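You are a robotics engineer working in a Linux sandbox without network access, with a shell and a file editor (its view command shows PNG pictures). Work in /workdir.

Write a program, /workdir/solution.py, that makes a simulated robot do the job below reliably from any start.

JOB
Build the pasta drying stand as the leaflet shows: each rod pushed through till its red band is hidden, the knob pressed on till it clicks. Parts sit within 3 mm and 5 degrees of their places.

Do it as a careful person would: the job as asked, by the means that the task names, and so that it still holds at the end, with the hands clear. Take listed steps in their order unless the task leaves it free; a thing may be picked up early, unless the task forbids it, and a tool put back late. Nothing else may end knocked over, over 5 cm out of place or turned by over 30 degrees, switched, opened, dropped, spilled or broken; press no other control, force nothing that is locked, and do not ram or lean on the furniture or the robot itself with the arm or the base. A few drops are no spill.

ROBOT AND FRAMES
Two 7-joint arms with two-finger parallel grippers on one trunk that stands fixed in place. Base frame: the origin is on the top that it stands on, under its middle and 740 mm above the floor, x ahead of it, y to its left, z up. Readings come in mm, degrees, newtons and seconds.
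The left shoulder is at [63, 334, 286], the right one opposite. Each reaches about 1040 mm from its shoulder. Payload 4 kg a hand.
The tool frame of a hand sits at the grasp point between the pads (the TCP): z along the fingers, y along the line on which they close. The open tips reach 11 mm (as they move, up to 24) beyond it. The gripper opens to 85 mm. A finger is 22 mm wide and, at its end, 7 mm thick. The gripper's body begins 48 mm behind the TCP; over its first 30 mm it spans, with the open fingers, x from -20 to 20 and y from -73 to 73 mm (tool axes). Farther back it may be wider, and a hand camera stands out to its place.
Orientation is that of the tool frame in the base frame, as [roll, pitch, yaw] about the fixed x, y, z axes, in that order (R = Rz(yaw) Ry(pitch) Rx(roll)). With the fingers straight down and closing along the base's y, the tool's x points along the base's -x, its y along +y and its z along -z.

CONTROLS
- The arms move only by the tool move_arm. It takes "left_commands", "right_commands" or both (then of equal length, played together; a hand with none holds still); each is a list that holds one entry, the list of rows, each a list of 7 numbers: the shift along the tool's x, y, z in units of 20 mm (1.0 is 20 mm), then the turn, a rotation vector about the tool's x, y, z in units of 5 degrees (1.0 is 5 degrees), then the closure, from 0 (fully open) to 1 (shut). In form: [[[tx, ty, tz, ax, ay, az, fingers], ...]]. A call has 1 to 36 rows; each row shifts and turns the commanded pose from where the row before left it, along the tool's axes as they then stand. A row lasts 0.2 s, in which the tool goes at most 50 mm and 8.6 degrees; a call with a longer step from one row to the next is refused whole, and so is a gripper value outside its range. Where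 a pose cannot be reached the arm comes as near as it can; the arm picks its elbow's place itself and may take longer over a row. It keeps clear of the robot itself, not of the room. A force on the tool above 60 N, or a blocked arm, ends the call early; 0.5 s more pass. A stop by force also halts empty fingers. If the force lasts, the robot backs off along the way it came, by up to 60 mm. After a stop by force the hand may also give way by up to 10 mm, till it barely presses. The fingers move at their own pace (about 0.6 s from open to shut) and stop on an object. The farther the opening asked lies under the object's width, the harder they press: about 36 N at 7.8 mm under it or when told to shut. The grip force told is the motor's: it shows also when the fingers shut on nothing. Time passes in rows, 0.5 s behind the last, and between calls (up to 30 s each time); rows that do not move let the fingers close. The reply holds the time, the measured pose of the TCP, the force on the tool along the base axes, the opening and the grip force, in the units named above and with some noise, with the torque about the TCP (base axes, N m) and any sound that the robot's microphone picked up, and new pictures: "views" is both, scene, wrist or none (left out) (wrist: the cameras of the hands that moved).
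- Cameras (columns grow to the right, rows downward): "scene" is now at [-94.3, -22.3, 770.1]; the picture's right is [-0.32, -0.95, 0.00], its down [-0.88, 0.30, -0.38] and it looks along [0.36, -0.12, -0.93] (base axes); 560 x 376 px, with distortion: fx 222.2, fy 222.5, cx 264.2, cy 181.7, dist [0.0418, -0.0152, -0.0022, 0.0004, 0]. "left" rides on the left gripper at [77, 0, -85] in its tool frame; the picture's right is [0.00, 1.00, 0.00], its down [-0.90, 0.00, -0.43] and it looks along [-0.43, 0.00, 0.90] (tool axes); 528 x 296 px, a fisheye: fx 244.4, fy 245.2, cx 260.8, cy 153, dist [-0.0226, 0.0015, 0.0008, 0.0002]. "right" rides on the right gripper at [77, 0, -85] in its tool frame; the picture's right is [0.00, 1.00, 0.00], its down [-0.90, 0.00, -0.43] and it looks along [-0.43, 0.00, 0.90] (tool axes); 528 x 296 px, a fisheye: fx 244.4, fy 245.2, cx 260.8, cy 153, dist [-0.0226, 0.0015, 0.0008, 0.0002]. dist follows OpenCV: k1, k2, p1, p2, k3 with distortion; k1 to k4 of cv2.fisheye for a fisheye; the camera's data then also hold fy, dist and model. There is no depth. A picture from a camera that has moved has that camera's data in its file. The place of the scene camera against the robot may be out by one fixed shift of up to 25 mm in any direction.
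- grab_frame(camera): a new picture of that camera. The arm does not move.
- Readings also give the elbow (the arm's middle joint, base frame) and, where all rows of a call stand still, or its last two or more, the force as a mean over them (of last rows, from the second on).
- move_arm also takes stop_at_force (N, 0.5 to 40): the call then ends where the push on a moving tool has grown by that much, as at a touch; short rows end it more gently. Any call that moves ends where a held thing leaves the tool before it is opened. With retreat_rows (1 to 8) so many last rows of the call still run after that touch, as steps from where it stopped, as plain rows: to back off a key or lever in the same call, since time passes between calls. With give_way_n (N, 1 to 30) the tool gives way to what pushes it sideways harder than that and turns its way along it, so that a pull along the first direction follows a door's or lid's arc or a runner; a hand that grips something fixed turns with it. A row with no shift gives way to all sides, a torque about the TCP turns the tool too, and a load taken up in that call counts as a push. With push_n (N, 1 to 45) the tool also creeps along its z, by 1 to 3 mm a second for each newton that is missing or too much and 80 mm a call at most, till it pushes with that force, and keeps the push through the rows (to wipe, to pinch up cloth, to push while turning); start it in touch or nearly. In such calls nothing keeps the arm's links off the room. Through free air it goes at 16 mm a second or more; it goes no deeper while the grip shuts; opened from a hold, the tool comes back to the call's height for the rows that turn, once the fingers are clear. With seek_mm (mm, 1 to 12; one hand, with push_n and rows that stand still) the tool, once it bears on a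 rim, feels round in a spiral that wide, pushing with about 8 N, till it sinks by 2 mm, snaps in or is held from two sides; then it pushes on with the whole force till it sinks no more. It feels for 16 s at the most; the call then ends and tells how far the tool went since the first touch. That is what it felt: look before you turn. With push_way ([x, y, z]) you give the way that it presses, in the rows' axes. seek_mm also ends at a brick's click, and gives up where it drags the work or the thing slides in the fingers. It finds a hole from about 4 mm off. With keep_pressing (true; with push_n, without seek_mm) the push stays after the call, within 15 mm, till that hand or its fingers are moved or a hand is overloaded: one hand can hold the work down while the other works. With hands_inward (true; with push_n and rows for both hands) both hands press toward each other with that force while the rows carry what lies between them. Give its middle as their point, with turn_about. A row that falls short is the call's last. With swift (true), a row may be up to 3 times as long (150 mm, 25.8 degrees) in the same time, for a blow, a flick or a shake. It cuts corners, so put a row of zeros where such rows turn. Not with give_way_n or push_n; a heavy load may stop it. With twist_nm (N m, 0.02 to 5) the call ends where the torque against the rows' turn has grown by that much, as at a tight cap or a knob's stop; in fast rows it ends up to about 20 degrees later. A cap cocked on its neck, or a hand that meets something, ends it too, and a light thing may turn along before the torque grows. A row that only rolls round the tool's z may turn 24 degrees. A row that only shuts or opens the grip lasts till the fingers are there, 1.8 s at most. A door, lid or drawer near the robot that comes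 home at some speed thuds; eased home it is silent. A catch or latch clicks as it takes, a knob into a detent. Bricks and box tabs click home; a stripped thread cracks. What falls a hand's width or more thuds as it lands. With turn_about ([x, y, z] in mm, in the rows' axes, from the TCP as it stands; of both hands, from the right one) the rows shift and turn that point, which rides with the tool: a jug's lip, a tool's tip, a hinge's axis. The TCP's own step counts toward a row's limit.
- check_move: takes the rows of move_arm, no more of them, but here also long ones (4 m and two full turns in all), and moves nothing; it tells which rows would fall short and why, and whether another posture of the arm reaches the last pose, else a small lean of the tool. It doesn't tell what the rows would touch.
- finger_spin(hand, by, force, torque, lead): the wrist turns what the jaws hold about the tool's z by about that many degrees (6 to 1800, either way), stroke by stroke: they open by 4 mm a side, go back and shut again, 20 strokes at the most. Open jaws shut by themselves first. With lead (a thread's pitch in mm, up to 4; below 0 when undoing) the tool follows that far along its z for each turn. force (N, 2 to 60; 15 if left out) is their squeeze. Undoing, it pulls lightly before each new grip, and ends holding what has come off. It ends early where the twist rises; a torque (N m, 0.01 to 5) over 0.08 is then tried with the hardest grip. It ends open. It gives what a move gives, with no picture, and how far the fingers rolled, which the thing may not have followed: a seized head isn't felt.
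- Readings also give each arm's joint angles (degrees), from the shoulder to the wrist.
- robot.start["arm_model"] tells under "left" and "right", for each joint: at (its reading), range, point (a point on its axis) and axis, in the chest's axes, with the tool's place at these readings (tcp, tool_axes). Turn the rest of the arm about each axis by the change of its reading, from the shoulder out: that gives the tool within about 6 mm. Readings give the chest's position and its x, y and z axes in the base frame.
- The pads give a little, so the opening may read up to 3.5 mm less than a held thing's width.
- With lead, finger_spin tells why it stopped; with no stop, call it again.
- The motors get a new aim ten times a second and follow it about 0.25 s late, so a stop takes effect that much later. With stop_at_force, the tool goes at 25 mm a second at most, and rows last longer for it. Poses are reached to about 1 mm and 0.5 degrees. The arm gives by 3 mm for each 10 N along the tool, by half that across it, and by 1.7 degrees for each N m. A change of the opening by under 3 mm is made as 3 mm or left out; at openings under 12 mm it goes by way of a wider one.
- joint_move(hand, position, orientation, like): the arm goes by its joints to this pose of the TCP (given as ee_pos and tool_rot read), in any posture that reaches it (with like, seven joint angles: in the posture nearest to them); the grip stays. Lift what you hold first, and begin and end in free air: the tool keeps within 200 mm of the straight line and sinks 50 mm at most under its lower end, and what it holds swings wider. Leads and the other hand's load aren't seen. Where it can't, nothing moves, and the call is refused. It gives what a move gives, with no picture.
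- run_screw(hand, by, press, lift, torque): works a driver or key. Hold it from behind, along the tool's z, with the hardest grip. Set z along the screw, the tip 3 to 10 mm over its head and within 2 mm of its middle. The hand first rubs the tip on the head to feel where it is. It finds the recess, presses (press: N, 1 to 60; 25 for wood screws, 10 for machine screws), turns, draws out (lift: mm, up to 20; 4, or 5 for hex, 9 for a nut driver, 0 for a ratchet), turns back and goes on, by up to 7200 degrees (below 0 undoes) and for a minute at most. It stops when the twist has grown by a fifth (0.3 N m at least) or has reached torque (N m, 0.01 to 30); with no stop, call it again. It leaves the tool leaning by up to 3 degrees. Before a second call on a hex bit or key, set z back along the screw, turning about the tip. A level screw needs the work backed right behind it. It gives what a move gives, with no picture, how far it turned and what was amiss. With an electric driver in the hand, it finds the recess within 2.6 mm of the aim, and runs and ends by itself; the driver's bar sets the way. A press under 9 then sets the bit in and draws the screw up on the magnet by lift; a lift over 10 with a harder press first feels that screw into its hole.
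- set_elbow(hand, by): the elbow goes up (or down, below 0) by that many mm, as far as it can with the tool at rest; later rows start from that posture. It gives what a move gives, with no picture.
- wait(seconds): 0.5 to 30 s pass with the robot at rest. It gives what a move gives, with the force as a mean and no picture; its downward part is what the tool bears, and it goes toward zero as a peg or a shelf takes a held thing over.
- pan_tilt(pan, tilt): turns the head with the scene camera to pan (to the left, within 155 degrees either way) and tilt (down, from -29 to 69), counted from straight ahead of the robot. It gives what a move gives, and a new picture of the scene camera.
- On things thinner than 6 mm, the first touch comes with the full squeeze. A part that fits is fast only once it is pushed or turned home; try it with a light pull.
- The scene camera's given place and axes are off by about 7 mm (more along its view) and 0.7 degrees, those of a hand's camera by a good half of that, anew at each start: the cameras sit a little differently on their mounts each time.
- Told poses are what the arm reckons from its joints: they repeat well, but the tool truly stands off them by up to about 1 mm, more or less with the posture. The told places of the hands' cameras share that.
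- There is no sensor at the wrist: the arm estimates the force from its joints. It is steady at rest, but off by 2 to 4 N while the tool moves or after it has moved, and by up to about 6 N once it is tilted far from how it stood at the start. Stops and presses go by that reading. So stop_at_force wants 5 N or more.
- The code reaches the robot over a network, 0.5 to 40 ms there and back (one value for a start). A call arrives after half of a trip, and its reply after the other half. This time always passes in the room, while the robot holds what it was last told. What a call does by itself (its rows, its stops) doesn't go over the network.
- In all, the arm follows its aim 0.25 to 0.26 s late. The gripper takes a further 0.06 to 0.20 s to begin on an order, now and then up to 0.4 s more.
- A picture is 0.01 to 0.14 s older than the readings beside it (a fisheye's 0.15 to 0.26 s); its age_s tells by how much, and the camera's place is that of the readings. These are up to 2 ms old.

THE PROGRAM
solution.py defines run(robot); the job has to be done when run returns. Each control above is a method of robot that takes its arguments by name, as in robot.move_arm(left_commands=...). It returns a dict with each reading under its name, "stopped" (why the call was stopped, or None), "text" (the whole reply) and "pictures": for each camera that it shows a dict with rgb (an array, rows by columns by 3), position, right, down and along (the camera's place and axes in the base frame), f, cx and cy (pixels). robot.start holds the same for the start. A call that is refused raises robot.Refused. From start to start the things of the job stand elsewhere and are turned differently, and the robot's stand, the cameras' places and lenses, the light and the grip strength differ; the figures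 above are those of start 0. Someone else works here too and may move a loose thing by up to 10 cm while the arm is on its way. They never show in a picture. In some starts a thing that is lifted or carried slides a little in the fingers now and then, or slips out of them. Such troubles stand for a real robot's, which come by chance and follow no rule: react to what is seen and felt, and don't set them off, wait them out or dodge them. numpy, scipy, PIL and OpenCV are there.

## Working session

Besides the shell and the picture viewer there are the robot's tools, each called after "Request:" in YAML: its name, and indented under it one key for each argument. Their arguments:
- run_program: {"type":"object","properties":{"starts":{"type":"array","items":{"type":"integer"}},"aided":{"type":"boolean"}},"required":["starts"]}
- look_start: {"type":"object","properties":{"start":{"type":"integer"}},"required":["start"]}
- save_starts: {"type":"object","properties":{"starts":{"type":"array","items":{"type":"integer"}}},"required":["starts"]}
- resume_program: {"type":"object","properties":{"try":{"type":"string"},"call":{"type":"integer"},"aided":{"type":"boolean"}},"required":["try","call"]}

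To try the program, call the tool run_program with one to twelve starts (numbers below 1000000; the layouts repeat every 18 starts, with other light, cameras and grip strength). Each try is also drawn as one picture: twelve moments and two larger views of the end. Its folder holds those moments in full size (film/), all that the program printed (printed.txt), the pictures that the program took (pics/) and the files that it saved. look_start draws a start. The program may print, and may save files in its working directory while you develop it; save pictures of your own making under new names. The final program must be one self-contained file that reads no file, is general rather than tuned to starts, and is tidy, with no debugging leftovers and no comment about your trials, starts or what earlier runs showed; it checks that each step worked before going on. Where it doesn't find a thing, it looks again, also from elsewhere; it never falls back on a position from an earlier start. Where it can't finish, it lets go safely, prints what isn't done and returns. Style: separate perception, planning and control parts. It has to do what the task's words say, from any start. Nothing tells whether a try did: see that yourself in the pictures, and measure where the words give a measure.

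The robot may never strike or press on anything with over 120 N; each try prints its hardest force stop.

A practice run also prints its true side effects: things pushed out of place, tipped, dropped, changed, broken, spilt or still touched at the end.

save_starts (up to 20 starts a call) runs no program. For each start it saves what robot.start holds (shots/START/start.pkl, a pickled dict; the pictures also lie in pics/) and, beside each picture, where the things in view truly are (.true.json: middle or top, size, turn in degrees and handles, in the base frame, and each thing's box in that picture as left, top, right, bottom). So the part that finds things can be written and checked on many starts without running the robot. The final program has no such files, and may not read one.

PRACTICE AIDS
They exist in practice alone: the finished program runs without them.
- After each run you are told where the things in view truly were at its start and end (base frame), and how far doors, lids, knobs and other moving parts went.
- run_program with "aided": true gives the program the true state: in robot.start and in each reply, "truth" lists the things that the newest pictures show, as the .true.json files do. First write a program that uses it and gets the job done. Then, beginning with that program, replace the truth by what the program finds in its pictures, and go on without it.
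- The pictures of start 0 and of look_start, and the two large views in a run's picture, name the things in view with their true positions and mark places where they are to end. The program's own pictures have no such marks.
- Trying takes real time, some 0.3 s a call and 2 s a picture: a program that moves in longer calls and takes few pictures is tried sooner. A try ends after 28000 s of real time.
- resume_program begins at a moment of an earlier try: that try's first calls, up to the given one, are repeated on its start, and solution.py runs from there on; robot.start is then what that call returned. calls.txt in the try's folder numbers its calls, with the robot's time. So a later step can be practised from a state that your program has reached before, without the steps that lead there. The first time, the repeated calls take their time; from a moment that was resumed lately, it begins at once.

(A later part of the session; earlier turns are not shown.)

```bash
cd /workdir && cat src/f_plan.py
```

```text
# =============================================================================
# Planning: what is known
# =============================================================================

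HOVER = 90.0            # how far back from a grip the hand takes its last look
LIFT = 65.0             # how far a part is lifted before it is carried off
SWEEP = 140.0           # radius that the feet need when the stand is turned
CANOPY = 235.0          # radius within which the stand's rods hinder an upright hand
HOLD_OPENING = 58.0     # of the hand that comes to steady the post

HALF_TURN = pose(axes=rotation(180 * Z))
UPPER_ON_LOWER = pose(axes=rotation(90 * Z))
POST_ON_LOWER = pose(Bar.HEIGHT * Z)
KNOB_ON_POST = pose((Post.LENGTH + Knob.DEPTH) * Z)


class World:
    """What is known of the table and the parts."""

    def __init__(self, hands):
        self.hands = hands
        self.ground = Ground()
        self.loose = []         # parts that lie about or are being carried
        self.built = []         # parts of the stand, in the leaflet's order
        self.site = None        # where the stand is built
        self.tried = []         # tool poses of the grips tried in the present step

    def all_of(self, kind):
        return [part for part in self.loose + self.built if isinstance(part, kind)]

    def the(self, kind):
        if not self.all_of(kind):
            raise Trouble(f"the {kind.name} cannot be found")
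        return self.all_of(kind)[0]

    def loose_ones(self, kind):
        parts = [part for part in self.loose if isinstance(part, kind)]
        if not parts:
            raise Trouble(f"a {kind.name} is missing")
        return parts

    def add(self, part):
        """Notes that a part now belongs to the stand."""
        self.loose.remove(part)
        self.built.append(part)

    def move_stand(self, member, place):
        motion = place @ inverse(member.pose)
        for part in self.built:
            part.pose = motion @ part.pose

    def settle_stand(self):
        """Notes that the stand, with no hand on it, is upright and has its parts in place."""
        post = self.the(Post)
        lower = frame(post.pose[:3, 3] * [1, 1, 0], Z, post.pose[:3, 0])
        upright = lower @ POST_ON_LOWER
        places = [lower, lower @ UPPER_ON_LOWER, upright, *(upright @ hole for hole in Post.holes),
                  upright @ KNOB_ON_POST]
        for part, place in zip(self.built, places):
            part.pose = place
        post.filled = min(len(self.built) - 3, len(Post.holes))

    def capsules(self, without=()):
        """Capsules that cover the parts which no hand carries."""
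        return np.vstack([np.zeros((0, 7))] + [part.capsules_at(part.pose) for part in self.loose + self.built
                                               if not part.carrier and part not in without])

    def space(self, hand, opening=None, without=(), alone=False):
        """The space of a hand; alone leaves out the other arm, which can be moved away."""
        other = next(other for other in self.hands if other is not hand)
        spheres = other.column() if alone and not other.busy else other.spheres()
        capsules = [self.capsules(without), np.hstack([spheres[:, :3], spheres])]
        if other.part:
            capsules.append(other.part.capsules_at(other.pose @ other.part.pose))
        load = hand.part.capsules_at(hand.part.pose) if hand.part and hand.part not in without else ()
        return Space(hand.chain, np.vstack(capsules), self.ground,
                     hand.opening if opening is None else opening, load)

    def room_map(self, without=()):
        """How far each cell of the table is from anything."""
        return np.minimum(self.ground.to_border, Raster.distance(Raster.under(self.capsules(without))))


# =============================================================================
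# Planning: grips
# =============================================================================

def backed(tool, distance):
    return tool @ pose(-distance * Z)


def picking(tool):
    """The tool's poses before, at and after a grip."""
    raised = shifted(tool, 30 * Z)
    return backed(tool, HOVER), tool, raised, backed(raised, LIFT - 30)


def placing(tool):
    """The tool's poses before, at and after setting a part down."""
    return shifted(tool, LIFT * Z), tool, backed(tool, 60)


class Grip:
    """A way to take hold of a part that lies on the table."""

    def __init__(self, part, point, along, lean, roll, depths, openings, cost):
        """The fingers close across along, the camera's side; they lean toward it and roll round it.

        depths are the least and the best length of finger beyond the point.
        """
        tool = frame(point, -Z, along)
        tool = turned(tool, roll * tool[:3, 0], point) @ pose(axes=rotation(-lean * Y))
        corners = [(x, side * (opening / 2 + rim), finger_reach(opening))
                   for x in (-8, 8) for side in (-1, 1) for rim in (0, 6)
                   for opening in (part.width, max(openings))]
        tool = backed(tool, finger_reach(part.width) - depths[1])
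        rise = max(0.0, (apply(tool, corners)[:, 2].min() - 1.3) / tool[2, 2])
        self.possible = depths[1] - rise >= depths[0]
        self.hold = inverse(backed(tool, rise)) @ part.pose     # the part in the tool frame
        self.part, self.openings, self.cost = part, openings, cost + 0.5 * rise
        self.opening = self.posture = None

    @property
    def tool(self):
        return self.tool_for(self.part.pose)

    def tool_for(self, place):
        return place @ inverse(self.hold)


def bar_grips(bar, offsets):
    """offsets maps the distance from the bar's middle, on the camera's side, to a cost."""
    for (offset, cost), way, lean in itertools.product(offsets.items(), (1, -1), (0, 12, -12, 24, -24)):
        along = way * bar.pose[:3, 0]
        yield Grip(bar, bar.centre + offset * along, along, lean, 0, (6, 11), (74, 66, 60),
                   cost + 0.6 * abs(lean))


def post_grips(post, ways=(1,)):
    """The camera is on the side of the holes for way 1, and of the tenon for way -1."""
    for height, way, lean, roll in itertools.product((135, 115, 155), ways, (0, 12, -12, 24),
                                                     (0, 12, -12, 24, -24)):
        yield Grip(post, apply(post.pose, height * Z), way * post.pose[:3, 2], lean, roll, (10, 19),
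                   (62, 54, 48), 0.15 * abs(height - 135) + 0.3 * abs(lean) + 0.4 * abs(roll))


def rod_grips(rod, offsets):
    """offsets maps the distance from the rod's middle, on the camera's side, to a cost."""
    for (offset, cost), way, lean in itertools.product(offsets.items(), (1, -1), (0, 12, -12, 24)):
        along = way * rod.pose[:3, 2]
        yield Grip(rod, rod.centre + offset * along, along, lean, 0, (3.5, 8.5), (36, 29, 22),
                   cost + 0.8 * abs(lean))


def rod_end_grips(rod):
    """Grips on either end of a rod in the stand, leaning out of the fan."""
    for way, side, lean in itertools.product((1, -1), (1, -1), (30, 45, 15, 60, 0)):
        outward = way * rod.pose[:3, 2]
        yield Grip(rod, rod.centre + 135 * outward, side * outward, side * lean, 0, (3.5, 8.5), (29, 22),
                   0.2 * abs(lean - 35))


def knob_grips(knob, turns, lowest=-90):
    """turns are the angles between the camera's side and the knob's top.

    With the knob upright, the hand is to come from at least lowest degrees above the level.
    """
    top = knob.pose[:3, 2]
    tilt = np.degrees(np.arcsin(np.clip(top[2], -1, 1)))
    for turn, lean, roll in itertools.product(turns, (20, 10, 0, 28, -12, -22, 38, 50), (0, 12, -12, 22, -22)):
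        way = 1 if abs(turn) < 90 else -1
        if lean + tilt > lowest:
            yield Grip(knob, knob.centre, heading(azimuth_of(top) + turn), way * lean, roll, (8, 14), (60, 52, 44),
                       0.3 * abs(lean + tilt - 15) + 0.6 * abs(roll) + 0.05 * abs(turn))


def assembly_grips(part):
    """The grips with which a part can be put into the stand."""
    if isinstance(part, Bar):
        return bar_grips(part, {-44: 0, -62: 5, 44: 30 if isinstance(part, UpperBar) else 2})
    if isinstance(part, Rod):
        return rod_grips(part, {128: 0, 115: 6})
    return post_grips(part) if isinstance(part, Post) else knob_grips(part, (0, 180), -5)


def carrying_grips(part):
    """The grips with which a part can be moved about the table."""
    if isinstance(part, Bar):
        return bar_grips(part, {-44: 0, 44: 2, -70: 6, 70: 8})
    if isinstance(part, Rod):
        return rod_grips(part, {-45: 0, 45: 3, 85: 6, -85: 6, 125: 9})
    return post_grips(part, (1, -1)) if isinstance(part, Post) else knob_grips(part, (0, 180, 40, -40, 140, -140))


def fingers_fit(world, hand, grip, tool, without):
    """The widest of a grip's openings with which the hand can come to the tool pose, or None."""
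    tools = [backed(tool, back) for back in (0, 12, 30, 55)]
    for margin in (5.0, 1.5):
        for opening in grip.openings:
            space = world.space(hand, opening, without, alone=True)
            if space.hand_gap(tools, table=False).min() > margin:
                return opening
    return None


def reach_for(world, hand, grip):
    """Whether this hand can take the grip; if so, its opening and posture are noted."""
    tool = grip.tool
    grip.opening = fingers_fit(world, hand, grip, tool, [grip.part])
    space = world.space(hand, OPEN, [grip.part], alone=True)
    path = picking(tool)
    if grip.opening is None or space.hand_gap([path[0], path[-1]]).min() < 10:
        return False
    grip.posture = space.posture_for(path, hand.joints)
    return grip.posture is not None


def reach_down(world, hand, grip, place):
    """Whether the hand can set its part down at this place."""
    tool = grip.tool_for(place)
    if next(hand.chain.postures(tool), None) is None:
        return False
    touched = [grip.part] + [part for part in world.built if isinstance(part, Post)]
    space = world.space(hand, without=[grip.part], alone=True)
    if fingers_fit(world, hand, grip, tool, touched) is None:
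        return False
    posture = space.posture_for(placing(tool), grip.posture)
    return posture is not None and hand.chain.room(posture) > 7


def plan_carry(world, hands, grips, places=(None,)):
    """The cheapest hand, grip and place for a part, or None; the best places come first."""
    options = []
    for hand, grip in itertools.product(hands, list(grips)):
        first = next(hand.chain.postures(grip.tool), None) if grip.possible else None
        if first is not None:
            strain = (0.04 * abs(first[6]) + 0.3 * max(0, 25 - hand.chain.room(first))
                      + 0.4 * max(0, 55 - abs(first[3])))
            tried = sum(far < 25 and turn < 18 for far, turn in
                        (separation(grip.tool, tool) for tool in world.tried))
            options.append((grip.cost + strain + 8 * tried, hand, grip))
    for _, hand, grip in sorted(options, key=lambda option: option[0])[:70]:
        if reach_for(world, hand, grip):
            for place in places:
                if place is None or reach_down(world, hand, grip, place):
                    return hand, grip, place
    return None


# =============================================================================
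# Planning: places
# =============================================================================

def choose_site(world):
    """The middle of the stand: within reach of both arms, with as little to clear away as can be."""
    left, right = (np.linalg.norm(Raster.places - hand.chain.shoulder[:2], axis=-1)
                   for hand in world.hands)
    ahead = Raster.places[..., 0]
    cost = 0.08 * np.abs(left - 1.45 * right) + 0.06 * np.abs(ahead - 310)
    cost += 2.0 * np.maximum(SWEEP + 12 - world.ground.to_border, 0)
    cost += 30.0 * np.maximum(SWEEP - world.ground.to_border, 0)
    cost += 3.0 * (np.maximum(left - 600, 0) + np.maximum(350 - left, 0) + np.maximum(right - 480, 0)
                   + np.maximum(260 - right, 0) + np.maximum(240 - ahead, 0))
    for part in world.loose:
        gap = Raster.distance(Raster.under(part.capsules_at(part.pose)))
        if isinstance(part, (Rod, Knob)):
            cost += 30 * (gap < keep_off(part) + 3)
        elif isinstance(part, UpperBar):
            cost += 0.4 * np.maximum(100 - gap, 0)
    return np.r_[Raster.places[np.unravel_index(cost.argmin(), cost.shape)], 0.0]


def keep_off(part):
    """How far from the stand's middle a waiting part has to lie."""
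    return CANOPY - Knob.RADIUS if isinstance(part, Knob) else SWEEP + 4


def gap_to_site(world, part):
    capsules = part.capsules_at(part.pose)
    return (segment_distances(world.site, capsules[:, :3], capsules[:, 3:6]) - capsules[:, 6]).min()


def footprint_room(room, part, places):
    """How much room a part would have at each of these poses."""
    spheres = spheres_along(part.capsules, 0.4)
    places = np.asarray(places)
    centres = spheres[:, :3] @ places[:, :3, :3].transpose(0, 2, 1) + places[:, None, :3, 3]
    return (Raster.at(room, centres) - spheres[:, 3]).min(1)


def lower_bar_places(world, bar):
    """Poses of the lower bar at the site that suit the post's hand and leave room for the upper bar."""
    best = azimuth_of(world.site - world.hands[0].chain.shoulder) + 32
    places = np.array([frame(world.site, Z, heading(best + turn + half))
                       for turn in (0, -10, 10, -20, 20, -30) for half in (0, 180)])
    upper = world.the(UpperBar)
    fits = ((footprint_room(world.room_map([bar]), bar, places) > 6)
            & (footprint_room(world.room_map([bar, upper]), bar, places @ UPPER_ON_LOWER) > 3))
    return list(places[fits])


def assembly_places(world, part):
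    """The poses in the stand that a part may take."""
    if isinstance(part, LowerBar):
        return lower_bar_places(world, part)
    if isinstance(part, Knob):
        seat = world.the(Post).pose @ KNOB_ON_POST
        return [seat @ pose(axes=rotation(turn * Z)) for turn in range(0, 360, 15)]
    seat = world.the(LowerBar).pose @ (UPPER_ON_LOWER if isinstance(part, UpperBar) else POST_ON_LOWER)
    return [seat, seat @ HALF_TURN]


def neighbours(world, part):
    """The loose parts that lie next to this one, the nearest first."""
    own = spheres_along(part.capsules_at(part.pose), 0)
    gaps = {other: sphere_gap(own, spheres_along(other.capsules_at(other.pose), 0))
            for other in world.loose if other is not part}
    return sorted((other for other in gaps if gaps[other] < 30), key=gaps.get)


def covered(world, part):
    """Whether another loose part lies across this one."""
    own = spheres_along(part.capsules_at(part.pose), 0)
    others = spheres_along(world.capsules(without=[part, *world.built]), 0)
    offsets = others[:, None, :3] - own[:, :3]
    return bool(((np.linalg.norm(offsets[..., :2], axis=-1) < others[:, 3:]) & (offsets[..., 2] > 5)).any())


def plan_assembly(world, parts):
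    """Hand, grip and place for putting one of these like parts into the stand, or None."""
    grips = [grip for part in parts for grip in assembly_grips(part)]
    if isinstance(parts[0], Rod):
        for grip in grips:      # the rods next to the stand go first, before its fan grows over them
            grip.cost += 0.06 * min(gap_to_site(world, grip.part), 600) + 80 * covered(world, grip.part)
        return plan_carry(world, world.hands[1:], grips)
    return plan_carry(world, world.hands, grips, assembly_places(world, parts[0]))


def lying_flat(part):
    """The part's pose when it lies on the bare table at the origin, turned as it is now."""
    if isinstance(part, Bar):
        return frame((0, 0, 0), Z, part.pose[:3, 0])
    axis = part.pose[:3, 2]
    level = heading(azimuth_of(axis))
    turn = unit(np.cross(axis, level)) * np.degrees(np.arccos(np.clip(axis @ level, -1, 1)))
    flat = pose(axes=rotation(turn) @ part.pose[:3, :3])
    return shifted(flat, part.width / 2 * Z - apply(flat, part.middle))


def spare_places(world, part):
    """Free places on the table, off the stand's site, where a part can wait; the best first."""
    from_site = np.linalg.norm(Raster.places - world.site[:2], axis=-1) - keep_off(part) + 6
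    room = np.minimum(world.room_map([part]), from_site)
    cells = Raster.places[::4, ::4][room[::4, ::4] > part.width / 2 + 10]
    turns = np.arange(-180, 180, 45 if isinstance(part, Knob) else 10)
    places = np.tile([pose(axes=rotation(turn * Z)) @ lying_flat(part) for turn in turns], (len(cells), 1, 1))
    places[:, :2, 3] += np.repeat(cells, len(turns), axis=0)
    clear = footprint_room(room, part, places)
    middles = np.repeat(cells, len(turns), axis=0)
    hands = world.hands[1:] if isinstance(part, Rod) else world.hands
    reach = np.min([np.abs(np.linalg.norm(middles - hand.chain.shoulder[:2], axis=1) - 370)
                    for hand in hands], axis=0)
    cost = (0.03 * np.linalg.norm(middles - part.centre[:2], axis=1) + 0.03 * np.abs(np.tile(turns, len(cells)))
            + np.maximum(28 - clear, 0) + 0.15 * np.maximum(reach - 130, 0)
            + 0.3 * np.maximum(170 - middles[:, 0], 0)
            + 0.4 * np.maximum(70 - Raster.at(Raster.distance(~world.ground.top), middles), 0))
    chosen = []
    for place in places[clear > 9][np.argsort(cost[clear > 9])[:4000]]:
        if all(far > 45 or turn > 35 for far, turn in (separation(place, other) for other in chosen)):
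            chosen.append(place)
            yield place


def stand_to_come(world):
    """The post and its fan of rods, as they will stand at the end."""
    last = azimuth_of(Post.holes[-1][:3, 2])
    post = Post(frame(world.site, Z, heading(entry_azimuth(world) - last)) @ POST_ON_LOWER)
    return [post, *(Rod(post.pose @ hole) for hole in Post.holes)]


def handy(world, part, place):
    """Whether the part can be taken from this place when its turn comes."""
    later, part = copy.copy(world), copy.copy(part)
    later.loose = [other for other in world.loose if other.pose is not part.pose] + [part]
    part.pose = place
    if isinstance(part, (Rod, Knob)):
        later.built = world.built[:2] + stand_to_come(world)
    grips = [grip for grip in assembly_grips(part) if grip.cost < 14]
    places = assembly_places(world, part) if isinstance(part, Post) and len(world.built) == 2 else (None,)
    return plan_carry(later, world.hands[1:] if isinstance(part, Rod) else world.hands, grips, places) is not None


def plan_aside(world, part):
    """Hand, grip and place for moving a part to where it is handy, or None."""
    places = (place for place in itertools.islice(spare_places(world, part), 80) if handy(world, part, place))
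    for _ in range(5):
        plan = plan_carry(world, world.hands, carrying_grips(part), list(itertools.islice(places, 4)))
        if plan:
            return plan
    return None


# =============================================================================
# Planning: viewpoints
# =============================================================================

# Survey views as eye, target and azimuth of the picture's top, for the left and the right hand.
SURVEY = ([((270, 130, 450), (220, 130, 0), -172), ((300, 290, 380), (260, 300, 0), -90),
           ((400, 230, 360), (270, 210, 0), 0)],
          [((270, -570, 450), (230, -570, 0), -178), ((330, -280, 380), (260, -230, 0), -90),
           ((400, -430, 360), (260, -430, 0), 0)])


def viewpoints(target, azimuths, elevations, distances):
    """Tool poses whose camera looks at the target, the likeliest first."""
    for distance, elevation, azimuth, roll in itertools.product(distances, elevations, azimuths,
                                                                (0, 180, 90, -90)):
        way = np.cos(np.radians(elevation)) * heading(azimuth) + np.sin(np.radians(elevation)) * Z
        yield camera_pose(target + distance * way, target, rotation(roll * way) @ -heading(azimuth))


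def viewpoints_like(eye, target, azimuth):
    """The tool pose for a survey view, and others that can stand in for it."""
    for rise, shift, turn in itertools.product((0, 80, 160), (0 * X, 90 * X, 90 * Y, -90 * Y), (0, 90, -90)):
        yield camera_pose(eye + rise * Z + shift, target, heading(azimuth + turn))


def views_of_fan(world, hand, elevation):
    """Tool poses for a picture of all rods of the stand."""
    middle = apply(world.the(Post).pose, Post.holes[4][:3, 3])
    azimuths = azimuth_of(hand.chain.shoulder - middle) + np.array([0, 40, -40, 90, -90, 180])
    return viewpoints(middle, azimuths, (elevation,), (340, 380))


def rank_viewpoints(world, hand, tools, keenness):
    """The best few of these tool poses that are free; keenness weighs their order against the arm's way."""
    space = world.space(hand, alone=True)
    tools = np.array(list(tools)).reshape(-1, 4, 4)
    options = []
    for rank, tool in enumerate(tools[space.hand_gap(tools) > 22]):
        if len(options) > 3 and keenness * rank > min(cost for cost, _ in options):
            break
        q = next(hand.chain.postures(tool), None)
        if q is not None and space.limb_gap(q)[0] > 22:
            options.append((joint_distance(q, hand.joints) + 4 * max(0, 20 - hand.chain.room(q))
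                            + keenness * rank, tool))
    return [tool for _, tool in sorted(options, key=lambda option: option[0])[:4]]


def parking_poses(hand):
    """Tool poses in which a hand is out of the other one's way."""
    for azimuth, reach, height in itertools.product((22, 42, 60), (440, 520), (240, 380)):
        way = heading(azimuth * np.sign(hand.chain.shoulder[1]))
        yield frame(hand.chain.shoulder * [1, 1, 0] + reach * way + height * Z, -Z, way)


# =============================================================================
# Planning: threading the rods
# =============================================================================

def entry_azimuth(world):
    """The side of the stand from which the right hand pushes the rods in."""
    return azimuth_of(world.hands[1].chain.shoulder - world.site) + 75


def entry_side(seat, azimuth):
    """Of the two ways along a hole, the one nearer to this azimuth."""
    return seat[:3, 2] * np.sign(seat[:3, 2] @ heading(azimuth))


def post_holds(post, hole, exit_azimuth):
    """Tool poses that steady the post above a hole, with the camera on that hole; the best first."""
    options = []
    for aside, tilt, rise, back in itertools.product((45, 36, -45, -36, 27), (40, 46),
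                                                     (45, 36, 27, 18), (6, 12)):
        if hole[2, 3] + rise < Post.LENGTH + 1:
            way = np.cos(np.radians(tilt)) * heading(exit_azimuth + aside) + np.sin(np.radians(tilt)) * Z
            tool = backed(frame(apply(post.pose, hole[:3, 3] + rise * Z), -way, -Z), back)
            options.append((45 - abs(aside) + 12 * (aside < 0) + tilt - 0.4 * rise + 0.7 * back, tool))
    return [tool for _, tool in sorted(options, key=lambda option: option[0])]


def turn_needed(world, hole):
    """By how much the stand has to be turned for this hole to face the right hand."""
    return wrap(entry_azimuth(world) - azimuth_of((world.the(Post).pose @ hole)[:3, 2]), 180)


def choose_hold(world, hand, hole, turn):
    """Tool poses for taking the post and turning the stand, such that the rod's way stays free."""
    post = world.the(Post)
    seat, outward = apply(post.pose, hole[:3, 3]), heading(entry_azimuth(world) - turn)
    way = np.r_[seat + 330 * outward, seat - 160 * outward, Rod.RADIUS]
    stand = np.vstack([way, *(part.capsules_at(part.pose) for part in world.built if part is not post)])
    free = world.space(hand, HOLD_OPENING, without=world.built, alone=True)
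    for tool in post_holds(post, hole, azimuth_of(-outward)):
        gaps = [Space(hand.chain, stand, world.ground, opening).hand_gap([tool, backed(tool, 25)]).min()
                for opening in (post.width, HOLD_OPENING)]
        path = [backed(tool, 55), tool, *(turned(tool, share * turn * Z, seat) for share in (0.5, 1))]
        if (min(gaps) > 3.5 and free.hand_gap(path).min() > 25
                and free.posture_for(path, hand.joints) is not None):
            return path
    raise Trouble("the left hand finds no hold on the post")


def threaded(centre, outward, hold):
    """The tool pose, above a rod that is held like this, which has it at the centre, pointing outward."""
    in_hand = frame(hold[:3, 3], hold[:3, 2] * np.sign(hold[0, 2]), -Z)
    return frame(centre, outward, Z) @ inverse(in_hand)
```

```bash
cd /workdir && sed -n 1,390p src/h_job.py
```

```text
# =============================================================================
# Control: moving and looking
# =============================================================================

KIT = {LowerBar: 1, UpperBar: 1, Post: 1, Rod: 9, Knob: 1}
CREEP = 1.8             # a rod that is so far off centre is shifted back


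class Observer:
    """Moves the hands through free air and keeps track of the parts."""

    def __init__(self, robot):
        self.rig = Rig(robot)
        self.hands = self.left, self.right = self.rig.hands
        self.world = World(self.hands)

    def route(self, hand, tools):
        """The hand's space, and its route to the first tool pose or None."""
        space = self.world.space(hand)
        posture = space.posture_for(tools, hand.joints)
        return space, None if posture is None else space.path(hand.joints, posture)

    def try_to_go(self, hand, *tools, rest=0):
        """Takes a hand through free air to the first pose, ready to slide through the others."""
        other = self.rig.other(hand)
        goal = self.world.space(hand, alone=True).posture_for(tools, hand.joints)
        if goal is None:
            return False
        stops = [goal, *(hand.chain.follow(goal, tool) for tool in tools[1:])]
        needed = np.vstack([arm_spheres(hand.chain, q, OPEN) for q in stops if q is not None])
        if not other.busy and sphere_gap(other.spheres(), needed) < 25:
            self.park(other, needed)
        space, route = self.route(hand, tools)
        if not other.busy and (route is None or len(route) > 3):
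            self.park(other, np.vstack([needed, hand.spheres()]))
            space, route = self.route(hand, tools)
        if route:
            hand.travel(space, route, tools, rest)
        return bool(route)

    def go(self, hand, *tools, rest=0):
        if not self.try_to_go(hand, *tools, rest=rest):
            raise Trouble(f"the {hand.side} arm has no free path to {tools[0][:3, 3].round()}")

    def get_ready(self, hand, *tools):
        """After the aim has changed: goes to the first pose anew unless the arm can slide through the others."""
        if not self.world.space(hand).can_follow(hand.joints, tools[1:]):
            debug("not ready", hand.side)
            self.go(hand, *tools, rest=2)

    def park(self, hand, needed):
        """Takes an empty hand aside, clear of these spheres, which the other arm needs."""
        space = self.world.space(hand)
        options = [(tool, q) for tool in parking_poses(hand)
                   if (q := space.posture_for([tool], hand.joints)) is not None and space.gap(q)[0] > 30]
        options.sort(key=lambda option: -min(sphere_gap(arm_spheres(hand.chain, option[1], OPEN), needed), 45))
        for tool, q in options[:3]:
            if np.linalg.norm(hand.pose[:3, 3] - tool[:3, 3]) < 40:
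                return
            if route := space.path(hand.joints, q):
                hand.travel(space, route, [tool])
                return

    def look(self, hand, tools, keenness=2.0):
        """A picture from the handiest of these tool poses, or None if none can be reached."""
        for tool in rank_viewpoints(self.world, hand, tools, keenness):
            if self.try_to_go(hand, tool, rest=2):
                return hand.picture()
        return None

    def look_from_two_sides(self, hand, point, elevations, distances):
        """Pictures of a point, about a right angle apart, by the hand that helps this one."""
        views, azimuths = [], azimuth_of(hand.pose[:3, 2]) + np.arange(-120, 121, 15)
        for _ in range(2):
            view = self.look(self.rig.other(hand), viewpoints(point, azimuths, elevations, distances), 1.0)
            if view is None:
                break
            views.append(view)
            debug(" view", view.eye - point)
            azimuths = azimuths[np.abs(np.abs(wrap(azimuths - azimuth_of(view.eye - point))) - 90) < 40]
        if not views:
            raise Trouble(f"the other hand cannot get a look at the {hand.part.name}")
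        return views

    def overview(self):
        """Pictures of the whole table."""
        views = []
        for hand, places in zip(self.hands, SURVEY):
            hand.set_opening(OPEN, 0)
            views += [self.look(hand, viewpoints_like(*place), 150.0) for place in places]
        return [view for view in views if view]

    def closer_views(self):
        """Yields pairs of nearer pictures, strip by strip of the table."""
        for y in (-150, -420, 120, -690, 390):
            hand = self.left if y > 0 else self.right
            views = [self.look(hand, viewpoints_like((x + 90, y + aside, 330), (x, y, 0), azimuth), 60.0)
                     for x, aside, azimuth in ((110, 60, 180), (370, -60, 0))]
            yield [view for view in views if view]

    def missing(self):
        return [kind for kind, count in KIT.items() if len(self.world.all_of(kind)) < count]

    def note_loose_parts(self, views):
        world = self.world
        wanted = {kind: count - sum(type(part) is kind for part in world.built) for kind, count in KIT.items()}
        found = find_parts(views, world.ground, [kind for kind in KIT if wanted[kind]])
        found.sort(key=lambda part: -part.rating)
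        world.loose = [part for kind in KIT for part in [p for p in found if type(p) is kind][:wanted[kind]]]
        debug("found", [(p.name[:5], *p.centre.round().astype(int).tolist(), round(float(p.rating), 2)) for p in world.loose])

    def find_loose_parts(self, views):
        """Notes the parts in these views, and adds more views while some are missing."""
        self.note_loose_parts(views)
        closer = self.closer_views()
        while self.missing() and (more := next(closer, None)) is not None:
            views += more
            self.note_loose_parts(views)

    def survey(self):
        """The first look: at the table, the cameras' mounts and the parts."""
        world, views = self.world, self.overview()
        calibrate(views)
        ground = Ground(views)
        ground.find_fixtures(views, [])
        world.ground = ground
        self.find_loose_parts(views)
        ground.find_fixtures(views, world.loose)

    def search(self):
        """Looks for all parts anew."""
        world = self.world
        if len(world.built) == 1:
            world.loose.append(world.built.pop())
        views = self.overview()
        if world.built:
            self.locate_stand(views)
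        self.find_loose_parts(views)

    def locate_stand(self, views):
        """Finds the crossed foot bars, near their last place or anywhere; the rest of the stand follows."""
        world = self.world
        lower = world.the(LowerBar)
        feet = find_feet(views, world.ground, world.built)
        if feet is None:
            views += next(self.closer_views())
            feet = find_feet(views, world.ground, world.built)
        if feet is None:
            raise Trouble("the stand cannot be found")
        debug("feet", d6(inverse(lower.pose) @ feet.pose), feet.rating)
        world.move_stand(lower, feet.pose)
        if np.linalg.norm(feet.pose[:3, 3] - world.site) > 25:
            world.site = feet.pose[:3, 3] * [1, 1, 0]


# =============================================================================
# Control: taking and setting down
# =============================================================================

class Handler(Observer):
    """Takes loose parts and sets them down."""

    def check_place(self, part, view):
        """Measures a loose part anew, where it is thought to lie."""
        seen = copy.copy(part)
        fit = Fit({seen: resting_slack(part) * [1, 1, 0.25, 0.3, 0.3, 1]}, [view], 9.0)
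        debug("check", part.name, seen.centre - part.centre, sup(fit, seen))
        if not recognised(fit, seen):
            raise Trouble(f"the {part.name} is not where it was")
        part.pose = seen.pose

    def take(self, hand, grip):
        """Picks a part up."""
        part = grip.part
        debug("take", part.name, hand.side, part.centre.round(), grip.cost, grip.opening, self.rig.reading["time"])
        self.world.tried.append(grip.tool)
        hand.set_opening(OPEN, 0)
        self.go(hand, *picking(grip.tool), rest=2)
        tool, centre = grip.tool, part.centre
        self.check_place(part, hand.picture())
        # A ball fits the fingers any way round.
        tool = hand.origin = shifted(tool, part.centre - centre) if isinstance(part, Knob) else grip.tool
        self.get_ready(hand, *picking(tool))
        hand.set_opening(grip.opening, 0)
        if hand.slide(backed(tool, 14 + part.width), speed=80, rest=1) or not hand.feel_to(tool, 7):
            hand.slide(backed(tool, HOVER))
            raise Trouble(f"the fingers met something at the {part.name}")
        hand.squeeze(part)
        if not hand.holds(part):
            debug("  opening", hand.opening)
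            hand.set_opening(grip.opening)
            hand.slide(backed(tool, HOVER))
            raise Trouble(f"the fingers missed the {part.name}")
        part.pose, part.carrier, hand.part = inverse(tool) @ part.pose, hand.side, part
        if hand.slide(shifted(tool, 12 * Z), speed=40) or hand.slide(*picking(tool)[2:], speed=100, rest=2):
            raise Trouble(f"the {part.name} did not come along")
        self.check_hold(hand)

    def check_hold(self, hand):
        """Measures how a part lies in the hand that carries it.  Returns the picture."""
        part, view = hand.part, hand.picture()
        if not hand.holds(part):
            raise Trouble(f"the {part.name} has slipped out of the fingers")
        if isinstance(part, Knob):      # its ball hides the neck from this camera
            return view
        rated = []
        for reach in (6.0, 14.0):
            seen = copy.copy(part)
            fit = Fit({seen: np.multiply(held_slack(part), reach / 6)}, [view], reach)
            debug(" hold", d6(seen.pose @ inverse(part.pose)), sup(fit, seen), hand.opening)
            self.views = [view]
            rated.append((fit.share(seen) + fit.share(seen, *marks_of(seen)) - 0.02 * reach, seen))
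            if rated[-1][0] > 0.8:
                break
        rating, seen = max(rated, key=lambda item: item[0])
        if rating < 0.25:
            raise Trouble(f"the {part.name} has slipped in the fingers")
        part.pose = seen.pose
        return view

    def let_go(self, hand, opening, retreat=60.0):
        part, tool = hand.part, hand.pose
        hand.set_opening(opening, 3)
        if part:
            part.pose, part.carrier = tool @ part.pose, None
        hand.part, hand.steadying = None, False
        hand.slide(backed(hand.aim, retreat), speed=100, rest=2)

    def lower_onto_table(self, hand, tool, opening):
        if hand.feel_to(shifted(tool, 6 * Z), 7):
            hand.slide(shifted(tool, -1 * Z), speed=12, stop_at_force=7)
        if hand.pose[2, 3] - tool[2, 3] > 7:
            hand.slide(shifted(tool, LIFT * Z), speed=80)
            raise Trouble(f"something lies where the {hand.part.name} is to go")
        self.let_go(hand, opening, HOVER)

    def set_down(self, hand, grip, place):
        """Lays the carried part on the table and measures where it lies."""
        part = hand.part
        self.go(hand, *placing(grip.tool_for(place)), rest=2)
        self.check_hold(hand)
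        tool = grip.tool_for(place) if isinstance(part, Knob) else place @ inverse(part.pose)
        self.get_ready(hand, *placing(tool))
        opening = fingers_fit(self.world, hand, grip, tool, [part]) or min(grip.openings)
        self.lower_onto_table(hand, tool, opening)
        part.pose = place
        self.check_place(part, hand.picture())

    def move(self, part):
        """Moves a part to where it is handy.  Returns whether there was a way."""
        plan = plan_aside(self.world, part)
        if plan:
            debug("aside", part.name, apply(plan[2], part.middle))
            self.take(*plan[:2])
            self.set_down(*plan)
        return bool(plan)

    def put_aside(self, part):
        """Moves a part; where it is hemmed in, one of its neighbours goes first."""
        if not (self.move(part) or any(map(self.move, neighbours(self.world, part))) and self.move(part)):
            raise Trouble(f"there is no way to move the {part.name}")

    def put_back(self, hand):
        """Returns the carried part to where it was taken, or else to any free place."""
        part, lying = hand.part, copy.copy(hand.part)
        lying.pose = hand.origin @ part.pose
        spare = (place @ inverse(part.pose) for place in itertools.islice(spare_places(self.world, lying), 20))
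        if not isinstance(part, Rod):
            hand.slide(shifted(hand.aim, 40 * Z), speed=60)
        for tool in itertools.chain([hand.origin], spare):
            if self.try_to_go(hand, *placing(tool)):
                hand.slide(shifted(tool, 40 * Z), speed=60)
                self.lower_and_let_go(hand, tool)
                return
        raise Trouble(f"there is no way to put the {part.name} down")

    def lower_and_let_go(self, hand, tool):
        """Lowers the carried part to this tool pose, or till it bears on something."""
        hand.feel_to(tool, 7, speed=20)
        self.let_go(hand, hand.part.width + 12, HOVER)

    def note_losses(self):
        for hand in self.hands:
            hand.play([], 3 if hand.part else 0)
            if hand.part and not hand.holds(hand.part):
                debug("LOST", hand.part.name, hand.pose[:3, 3])
                self.world.loose.remove(hand.part)
                hand.part = None

    def free_hands(self):
        """Lets go of everything, carefully."""
        for _ in range(3):
            self.note_losses()
            try:
                for hand in self.hands:
                    if hand.part:
                        self.put_back(hand)
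            except Trouble as trouble:
                print(f"While putting a part back: {trouble}.")
        for hand in self.hands:
            if hand.part:
                spheres = spheres_along(hand.part.capsules_at(hand.pose @ hand.part.pose))
                self.lower_and_let_go(hand, shifted(hand.aim, -(spheres[:, 2] - spheres[:, 3]).min() * Z))
        if self.left.steadying:
            self.release_post()

    def release_post(self):
        self.let_go(self.left, HOLD_OPENING, 55)
        self.world.settle_stand()

    def pick_for_stand(self, kind):
        """Takes a part of this kind, after moving it if it lies badly.  Returns the plan."""
        world = self.world
        parts = world.loose_ones(kind)
        plan = plan_assembly(world, parts)
        if plan is None:
            self.put_aside(parts[len(world.tried) % len(parts)])
            plan = plan_assembly(world, parts)
        if plan is None:
            raise Trouble(f"no hand can take the {kind.name} to the stand")
        self.take(*plan[:2])
        return plan


# =============================================================================
# Control: the steps of the job
# =============================================================================

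class Builder(Handler):
    """Each step takes the stand further, or raises Trouble."""

    def __init__(self, robot):
        super().__init__(robot)
        self.clicked = False    # whether the knob has clicked home
        self.centred = False    # whether all rods were seen to be centred

    def clear_site(self):
        world = self.world
        for part in world.loose:
            if isinstance(part, (Rod, Knob)) and gap_to_site(world, part) < keep_off(part) - 8:
                self.put_aside(part)
        for knob in world.all_of(Knob):
            if not handy(world, knob, knob.pose):
                self.move(knob)

    def lay_lower_bar(self):
        world = self.world
        bar = world.the(LowerBar)
        if world.site is None:
            world.site = choose_site(world)
            debug("site", world.site)
        self.clear_site()
        if not lower_bar_places(world, bar):
            self.put_aside(world.the(UpperBar))
        if not any(far < 12 and turn < 6 for far, turn in
                   (separation(bar.pose, place) for place in lower_bar_places(world, bar))):
            self.set_down(*self.pick_for_stand(LowerBar))
        world.add(bar)

    def lay_upper_bar(self):
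        world = self.world
        lower, bar = world.the(LowerBar), world.the(UpperBar)
        hand, _, place = self.pick_for_stand(UpperBar)
        on_lower = inverse(lower.pose) @ place

        def measure():
            """The tool pose that has the bar in its place."""
            fit = Fit({bar: GRIPPED, lower: FLAT}, [hand.picture()], 6.0)
            debug(" upper", d6(inverse(lower.pose @ on_lower) @ hand.pose @ bar.pose), sup(fit, bar), sup(fit, lower))
            if not recognised(fit, bar) or fit.share(lower) < 0.3:
                raise Trouble("the foot bars are not where they were")
            return lower.pose @ on_lower @ inverse(bar.pose)

        self.go(hand, *placing(place @ inverse(bar.pose)), rest=2)
        for _ in range(3):
            for height in (24, 19):
                tool = measure()
                hand.slide(shifted(tool, height * Z), speed=40, rest=2)
            hand.slide(shifted(tool, -Z), speed=10, stop_at_force=8, rest=2)
            try:
                far, turn = separation(measure() @ bar.pose, hand.pose @ bar.pose)
            except Trouble:
                far = turn = np.inf
            if far < 3 and turn < 3:
                self.let_go(hand, 70, 70)
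                bar.pose = lower.pose @ on_lower
                world.add(bar)
                return
```

```bash
cd /workdir && sed -n 391,770p src/h_job.py
```

```text
            hand.slide(shifted(hand.aim, 50 * Z), speed=40, rest=2)
        raise Trouble("the upper foot bar does not go into its notch")

    def line_up(self, hand, views, slack, seat, height):
        """Holds the carried part at this height over its seat.  Returns the tool pose at the seat.

        slack names the parts to be measured, and seat() gives the pose that the part is to take.
        """
        part = hand.part
        for reach in (8.0, 3.0):
            before = part.pose
            fit = Fit({part: held_slack(part), **slack}, views, reach, among=[part, *self.world.built[2:]])
            debug(" line", d6(part.pose @ inverse(before)), d6(inverse(seat()) @ hand.pose @ part.pose), [sup(fit, p) for p in fit.parts])
            if min(fit.share(each) for each in fit.parts) < 0.25:
                raise Trouble(f"the {part.name} and its place cannot be made out")
            tool = seat() @ inverse(part.pose)
            self.get_ready(hand, *placing(tool))
            space = self.world.space(hand, without=[part, *slack])
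            debug("  gap", space.hand_gap(tool))
            if space.hand_gap(tool)[0] < -3 or hand.slide(shifted(tool, height * Z), speed=40, rest=2):
                raise Trouble(f"the {part.name} cannot be brought to its place as it is held")
            if reach > 3:
                views = [*views, self.rig.other(hand).picture()]
        self.views = views
        return tool

    def raise_post(self):
        world = self.world
        lower, upper, post = world.the(LowerBar), world.the(UpperBar), world.the(Post)
        hand, _, place = self.pick_for_stand(Post)
        on_upper = inverse(upper.pose) @ place
        self.go(hand, *placing(place @ inverse(post.pose)), rest=2)
        for _ in range(3):
            views = [self.check_hold(hand),
                     *self.look_from_two_sides(hand, place[:3, 3] + 45 * Z, (35, 45), (200, 230))]
            tool = self.line_up(hand, views, {lower: FLAT, upper: FLAT}, lambda: upper.pose @ on_upper,
                                Post.TENON + 5)
            hand.slide(shifted(tool, -3 * Z), speed=10, stop_at_force=12, rest=2)
            debug(" seated", hand.pose[2, 3] - tool[2, 3], hand.force)
            if hand.pose[2, 3] - tool[2, 3] < 3.5:
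                self.let_go(hand, 62, 70)
                post.pose = upper.pose @ on_upper
                world.add(post)
                world.settle_stand()
                self.measure_post([hand.picture(), self.rig.other(hand).picture()], [3, 3, 0.5, 0.3, 0.3, 4], 5.0)
                return
            hand.slide(shifted(tool, LIFT * Z), speed=30, rest=2)
        raise Trouble("the post does not go into its mortise")

    def measure_post(self, views, slack, reach):
        """Measures the post of the stand; the other parts are taken to follow it."""
        world = self.world
        post = world.the(Post)
        seen = copy.copy(post)
        fit = Fit({seen: slack}, views, reach, among=world.built[3:])
        debug(" post", seen.centre - post.centre, d6(seen.pose @ inverse(post.pose))[3:], sup(fit, seen))
        if fit.share(seen, RIM) < 0.35 or fit.share(seen, HOLLOW) < 0.35:
            raise Trouble("the post does not stand where it should")
        world.move_stand(post, seen.pose)

    def turn_stand(self, hole, turn):
        """The left hand takes the post above a hole, turns the stand and keeps hold of it.

        The rods lie loose in their holes and creep when the stand is jolted, so it goes gently.
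        """
        world, hand = self.world, self.left
        post = world.the(Post)
        path = choose_hold(world, hand, hole, turn)
        debug("steady", turn, path[1][:3, 3], azimuth_of(-path[3][:3, 2]), path[3][2, 2])
        hand.set_opening(HOLD_OPENING, 0)
        self.go(hand, *path, rest=2)
        hold = inverse(path[1]) @ post.pose
        self.measure_post([hand.picture()], [4, 4, 0.5, 0.2, 0.2, 5], 7.0)
        tool = post.pose @ inverse(hold)
        self.get_ready(hand, backed(tool, 55), tool)
        if hand.slide(backed(tool, 25), speed=80) or not hand.feel_to(tool, 6):
            hand.slide(backed(tool, 55))
            raise Trouble("the fingers met something at the post")
        hand.squeeze_gently(post)
        hand.steadying = True
        if not hand.holds(post):
            raise Trouble("the fingers missed the post")
        hold, turn = inverse(hand.pose) @ post.pose, np.clip(turn_needed(world, hole), turn - 6, turn + 6)
        drift = np.clip((world.site - post.centre) * [0.5, 0.5, 0], -1, 1)
        shares = np.sin(np.linspace(0, np.pi / 2, 2 + int(min(abs(turn) / 0.8, 32)))[1:]) ** 2
        stopped = hand.play([shifted(turned(tool, share * turn * Z, post.centre), share * drift)
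                             for share in shares], rest=2)
        world.move_stand(post, hand.pose @ hold)
        if stopped:
            raise Trouble("the stand does not turn")
        self.measure_post([hand.picture()], [2, 2, 1, 0.5, 0.5, 4], 4.0)

    def steady_post(self, hole):
        """Turns the stand, in stages, till this hole faces the right hand, and holds it there."""
        for _ in range(5):
            self.turn_stand(hole, np.clip(turn_needed(self.world, hole), -32, 32))
            if abs(turn_needed(self.world, hole)) < 7:
                return
            self.release_post()
        raise Trouble("the stand does not turn")

    def rod_pose(self, hole, distance, rise=0.0):
        """The tool pose that has the carried rod so far out of its place in the hole."""
        seat = self.world.the(Post).pose @ hole
        outward = entry_side(seat, entry_azimuth(self.world))
        return threaded(seat[:3, 3] + distance * outward + rise * Z, outward, self.right.part.pose)

    def rod_way(self, hole):
        """The tool's poses: before the hole and above it, level with it, through it, and away."""
        return [self.rod_pose(hole, *place) for place in ((215, 42), (200, 0), (-8, 0), (0, 80))]

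    def measure_rod(self, views, reach):
        """Measures the carried rod together with the post."""
        world, rod = self.world, self.right.part
        post = world.the(Post)
        seen, before = copy.copy(post), rod.pose
        fit = Fit({seen: [1.5, 1.5, 1, 0.4, 0.4, 1], rod: held_slack(rod)}, views, reach,
                  among=[seen, rod, *world.built[3:]])
        debug(" rod", d6(rod.pose @ inverse(before)), sup(fit, rod), "|", sup(fit, seen))
        world.move_stand(post, seen.pose)
        return fit.share(rod) > 0.45

    def thread_rod(self, hole):
        """Brings the carried rod's tip through the hole."""
        hand, rod = self.right, self.right.part
        for attempt in range(3):
            if attempt:
                hand.slide(self.rod_way(hole)[0], speed=100, rest=2)
            views = [self.check_hold(hand), self.left.picture()]
            try_pivots(rod, views[1:], np.arange(-24, 24.1, 0.75))
            seen = self.measure_rod(views, 5.0)
            if seen:
                self.get_ready(hand, *self.rod_way(hole))
            for distance in (200, 177):
                if seen:
                    hand.slide(self.rod_pose(hole, distance), speed=60, rest=2)
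                    views.append(self.left.picture())
                    seen = self.measure_rod(views, 3.0)
            self.views = views
            if not seen:
                continue
            hand.slide(self.rod_pose(hole, 174), speed=20)
            if not (hand.slide(self.rod_pose(hole, 158), speed=8, stop_at_force=6)
                    or hand.slide(self.rod_pose(hole, 90), speed=25, stop_at_force=9, rest=2)):
                self.world.the(Post).filled += 1
                if self.measure_rod([hand.picture(), self.left.picture()], 4.0):
                    return
                self.world.the(Post).filled -= 1
            hand.slide(self.rod_pose(hole, 200), speed=25)
        raise Trouble("the rod does not go into its hole")

    def hide_band(self, seat, outward, home):
        """Pushes the rod till its band peeps out of the far side, and draws it back by as much.

        home is the tool pose that is thought to centre the rod; returns the true one.
        """
        hand = self.right
        for _ in range(3):
            for overshoot in (6, 13, 20):
                hand.feel_to(shifted(home, -overshoot * outward), 12, rest=2)
                red = band_showing(self.left.picture(), seat, -outward)
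                debug(" peep", red, (hand.pose[:3, 3] - home[:3, 3]) @ outward, hand.force)
                if red is None or red > 3:
                    break
            if red and red > 3:
                home = shifted(home, ((hand.pose[:3, 3] - home[:3, 3]) @ outward + red - Rod.SLIVER) * outward)
            hand.settle_at(home, outward)
            red = band_showing(self.left.picture(), seat, -outward)
            debug(" sliver", red)
            if red is None or 0.35 < red < 2.1:
                break
        return home

    def centre_rod(self, hole):
        """Pushes the rod on till its band is hidden, and lets go of it."""
        world, hand, rod = self.world, self.right, self.right.part
        seat = world.the(Post).pose @ hole
        outward, home = entry_side(seat, entry_azimuth(world)), self.rod_pose(hole, 0)
        world.add(rod)
        for attempt in range(3):
            if attempt:
                hand.slide(backed(home, 25), speed=80)
                hand.feel_to(home, 6)
                hand.squeeze(rod)
            home = self.hide_band(seat[:3, 3], outward, home)
            self.let_go(hand, 30, 80)
            red = band_showing(self.left.picture(), seat[:3, 3], -outward)
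            debug(" band", red)
            if red is None or red < 2.7:
                return

    def add_rod(self):
        world = self.world
        hole = Post.holes[len(world.built) - 3]
        self.clear_site()
        self.steady_post(hole)
        if plan_assembly(world, world.loose_ones(Rod)) is None:
            self.release_post()
        self.pick_for_stand(Rod)
        self.go(self.right, *self.rod_way(hole), rest=2)
        if not self.left.steadying:
            self.steady_post(hole)
        self.thread_rod(hole)
        self.centre_rod(hole)
        self.release_post()

    def measure_rods(self, views):
        """Measures the rods of the stand.  Returns how far each is off centre, or NaN if it is unseen."""
        world = self.world
        rods = world.all_of(Rod)
        fit = Fit(dict.fromkeys(rods, SEATED), views, 6.0, among=world.built[2:])
        self.views = views
        debug("rods", rod_offsets(rods), [sup(fit, rod) for rod in rods])
        return np.where([fit.support[rod][TIP, 1] > 2 for rod in rods], rod_offsets(rods), np.nan)

    def shift_rod(self, rod, distance):
        """Takes a rod of the stand by an end and slides it along its z."""
        plan = plan_carry(self.world, self.hands, rod_end_grips(rod))
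        if plan is None:
            raise Trouble("no hand can get at a rod that is off centre")
        hand, grip, _ = plan
        tool, axis = grip.tool, rod.pose[:3, 2]
        debug("shift", hand.side, rod.centre, distance, grip.cost, grip.opening, tool[:3, 2])
        self.world.tried.append(tool)
        hand.set_opening(grip.opening, 0)
        self.go(hand, *picking(tool))
        if not hand.slide(backed(tool, 28), speed=80, rest=1) and hand.feel_to(tool, 6, rest=2):
            hand.squeeze_gently(rod)
            if hand.holds(rod):
                hand.settle_at(shifted(hand.pose, distance * axis), axis)
            hand.set_opening(grip.opening)
        hand.slide(backed(hand.aim, HOVER), speed=80)

    def true_rods(self):
        """Checks from above that each rod is still centred, and shifts those that have crept."""
        world, views = self.world, []
        for elevation in (80, 68, 80, 68, 80):
            world.settle_stand()
            for hand in self.hands:
                hand.set_opening(OPEN, 0)
                views += filter(None, [self.look(hand, views_of_fan(world, hand, elevation), 1.0)])
            offsets = self.measure_rods(views) if views else np.full(len(Post.holes), np.nan)
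            if (np.abs(offsets) < CREEP).all():
                self.centred = True
                return
            for rod, offset in zip(world.all_of(Rod), offsets):
                if abs(offset) >= CREEP:
                    self.shift_rod(rod, -offset)
                    views = []
        raise Trouble("the rods cannot all be seen to be centred")

    def press(self, hand, tool):
        """Presses down from this tool pose, a little more each time.  Returns whether it clicked."""
        clicks, idle = self.rig.clicks, hand.force[2]
        for depth in range(2, 26, 2):
            stopped = hand.slide(shifted(tool, -depth * Z), speed=8, stop_at_force=30, rest=2)
            debug("  press", depth, hand.force[2] - idle, hand.pose[2, 3] - tool[2, 3])
            if self.rig.clicks > clicks or stopped or hand.force[2] - idle > 38:
                break
            if tool[2, 3] - hand.pose[2, 3] > 9:
                break
        hand.slide(shifted(hand.aim, (hand.pose[2, 3] - hand.aim[2, 3]) * Z), speed=25, rest=1)
        return self.rig.clicks > clicks

    def fit_knob(self):
        world = self.world
        post, knob = world.the(Post), world.the(Knob)
        hand, _, place = self.pick_for_stand(Knob)

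        def seat():
            return frame(apply(post.pose, KNOB_ON_POST[:3, 3]), Z, (hand.pose @ knob.pose)[:3, 0])

        space = world.space(hand, without=[knob, post], alone=True)
        ways = (placing(place @ pose(axes=rotation(turn * Z)) @ inverse(knob.pose))
                for turn in sorted(range(-180, 180, 15), key=abs))
        if not any(space.hand_gap(way).min() > 0 and self.try_to_go(hand, *way, rest=2) for way in ways):
            raise Trouble("the knob cannot be brought to the post as it is held")
        for _ in range(3):
            hand.slide(shifted(seat() @ inverse(knob.pose), 34 * Z), speed=40, rest=2)
            views = [self.check_hold(hand),
                     *self.look_from_two_sides(hand, place[:3, 3] - 5 * Z, (15, 28), (170, 200))]
            try_pivots(knob, views[1:], np.arange(-36, 37, 3))
            tool = self.line_up(hand, views, {post: [3, 3, 1, 0.2, 0.2, 0.5]}, seat, Post.PIN + 5)
            hand.slide(shifted(tool, 6 * Z), speed=8, stop_at_force=8, rest=2)
            debug(" on pin", hand.pose[2, 3] - tool[2, 3], hand.force)
            if hand.pose[2, 3] - tool[2, 3] < 9.5:
                self.clicked = self.press(hand, hand.aim)
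                self.let_go(hand, 60, 70)
                world.add(knob)
                world.settle_stand()
                self.centred = False
                return
        hand.slide(shifted(hand.aim, 40 * Z), speed=40)
        raise Trouble("the knob does not go onto its pin")

    def click_knob(self):
        """Presses on the knob's top with shut fingers; in a grip it may slide before it clicks."""
        top = self.world.the(Knob).centre + (Knob.RADIUS + finger_reach(0)) * Z
        for hand, turn in itertools.product(self.hands, (0, 90, -90, 180)):
            tool = frame(top, -Z, heading(azimuth_of(top - hand.chain.shoulder) + turn))
            if self.try_to_go(hand, shifted(tool, 45 * Z), tool):
                hand.set_opening(0, 4)
                hand.slide(shifted(tool, 12 * Z), speed=60)
                hand.slide(shifted(tool, -2 * Z), speed=8, stop_at_force=6)
                self.clicked = self.press(hand, hand.aim)
                hand.slide(shifted(tool, 45 * Z), speed=60)
                break
        if not self.clicked:
            raise Trouble("the knob does not click")

    def next_step(self, attempts):
        """The step that is due, or None.  The knob doesn't wait for rods that will not be centred."""
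        count = len(self.world.built)
        steps = [self.lay_lower_bar, self.lay_upper_bar, self.raise_post, *[self.add_rod] * len(Post.holes)]
        if count < len(steps):
            return steps[count]
        if count > len(steps) and not self.clicked:
            return self.click_knob
        if not self.centred and attempts[count, self.true_rods] < 2:
            return self.true_rods
        return self.fit_knob if count == len(steps) else None

    def build(self):
        """Does the steps in their order.  After a trouble it lets go, looks again and goes on."""
        world, attempts, informed = self.world, collections.Counter(), False
        while True:
            try:
                if not informed:
                    attempts[len(world.built), self.search] += 1
                    self.survey() if world.site is None else self.search()
                    informed = True
                count, step = len(world.built), self.next_step(attempts)
                if step is None:
                    return
                attempts[count, step] += 1
                step()
                debug_step(self)
                world.tried = world.tried if len(world.built) == count else []
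            except (Trouble, ValueError) as trouble:
                print(f"At step {len(world.built) + 1}: {trouble}.")
                debug_trouble(self)
                informed = False
                self.free_hands()
                if attempts[len(world.built), self.search] >= 12:
                    return

    def finish(self):
        """Takes the hands away and tells what isn't done."""
        world, faults = self.world, []
        self.free_hands()
        for hand in self.hands:
            with contextlib.suppress(Trouble):
                self.park(hand, spheres_along(world.capsules()))
        for kind, count in KIT.items():
            lacking = count - sum(type(part) is kind for part in world.built)
            if lacking:
                faults.append(f"{kind.name}: {lacking} of {count} not fitted")
        if not self.centred:
            faults.append("the rods were not all seen to be centred")
        if not self.clicked:
            faults.append("the knob has not clicked")
        print("Not done: " + "; ".join(faults) + "." if faults else "The stand is built.")


def run(robot):
    builder = Builder(robot)
    try:
        builder.build()
    finally:
        builder.finish()
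```

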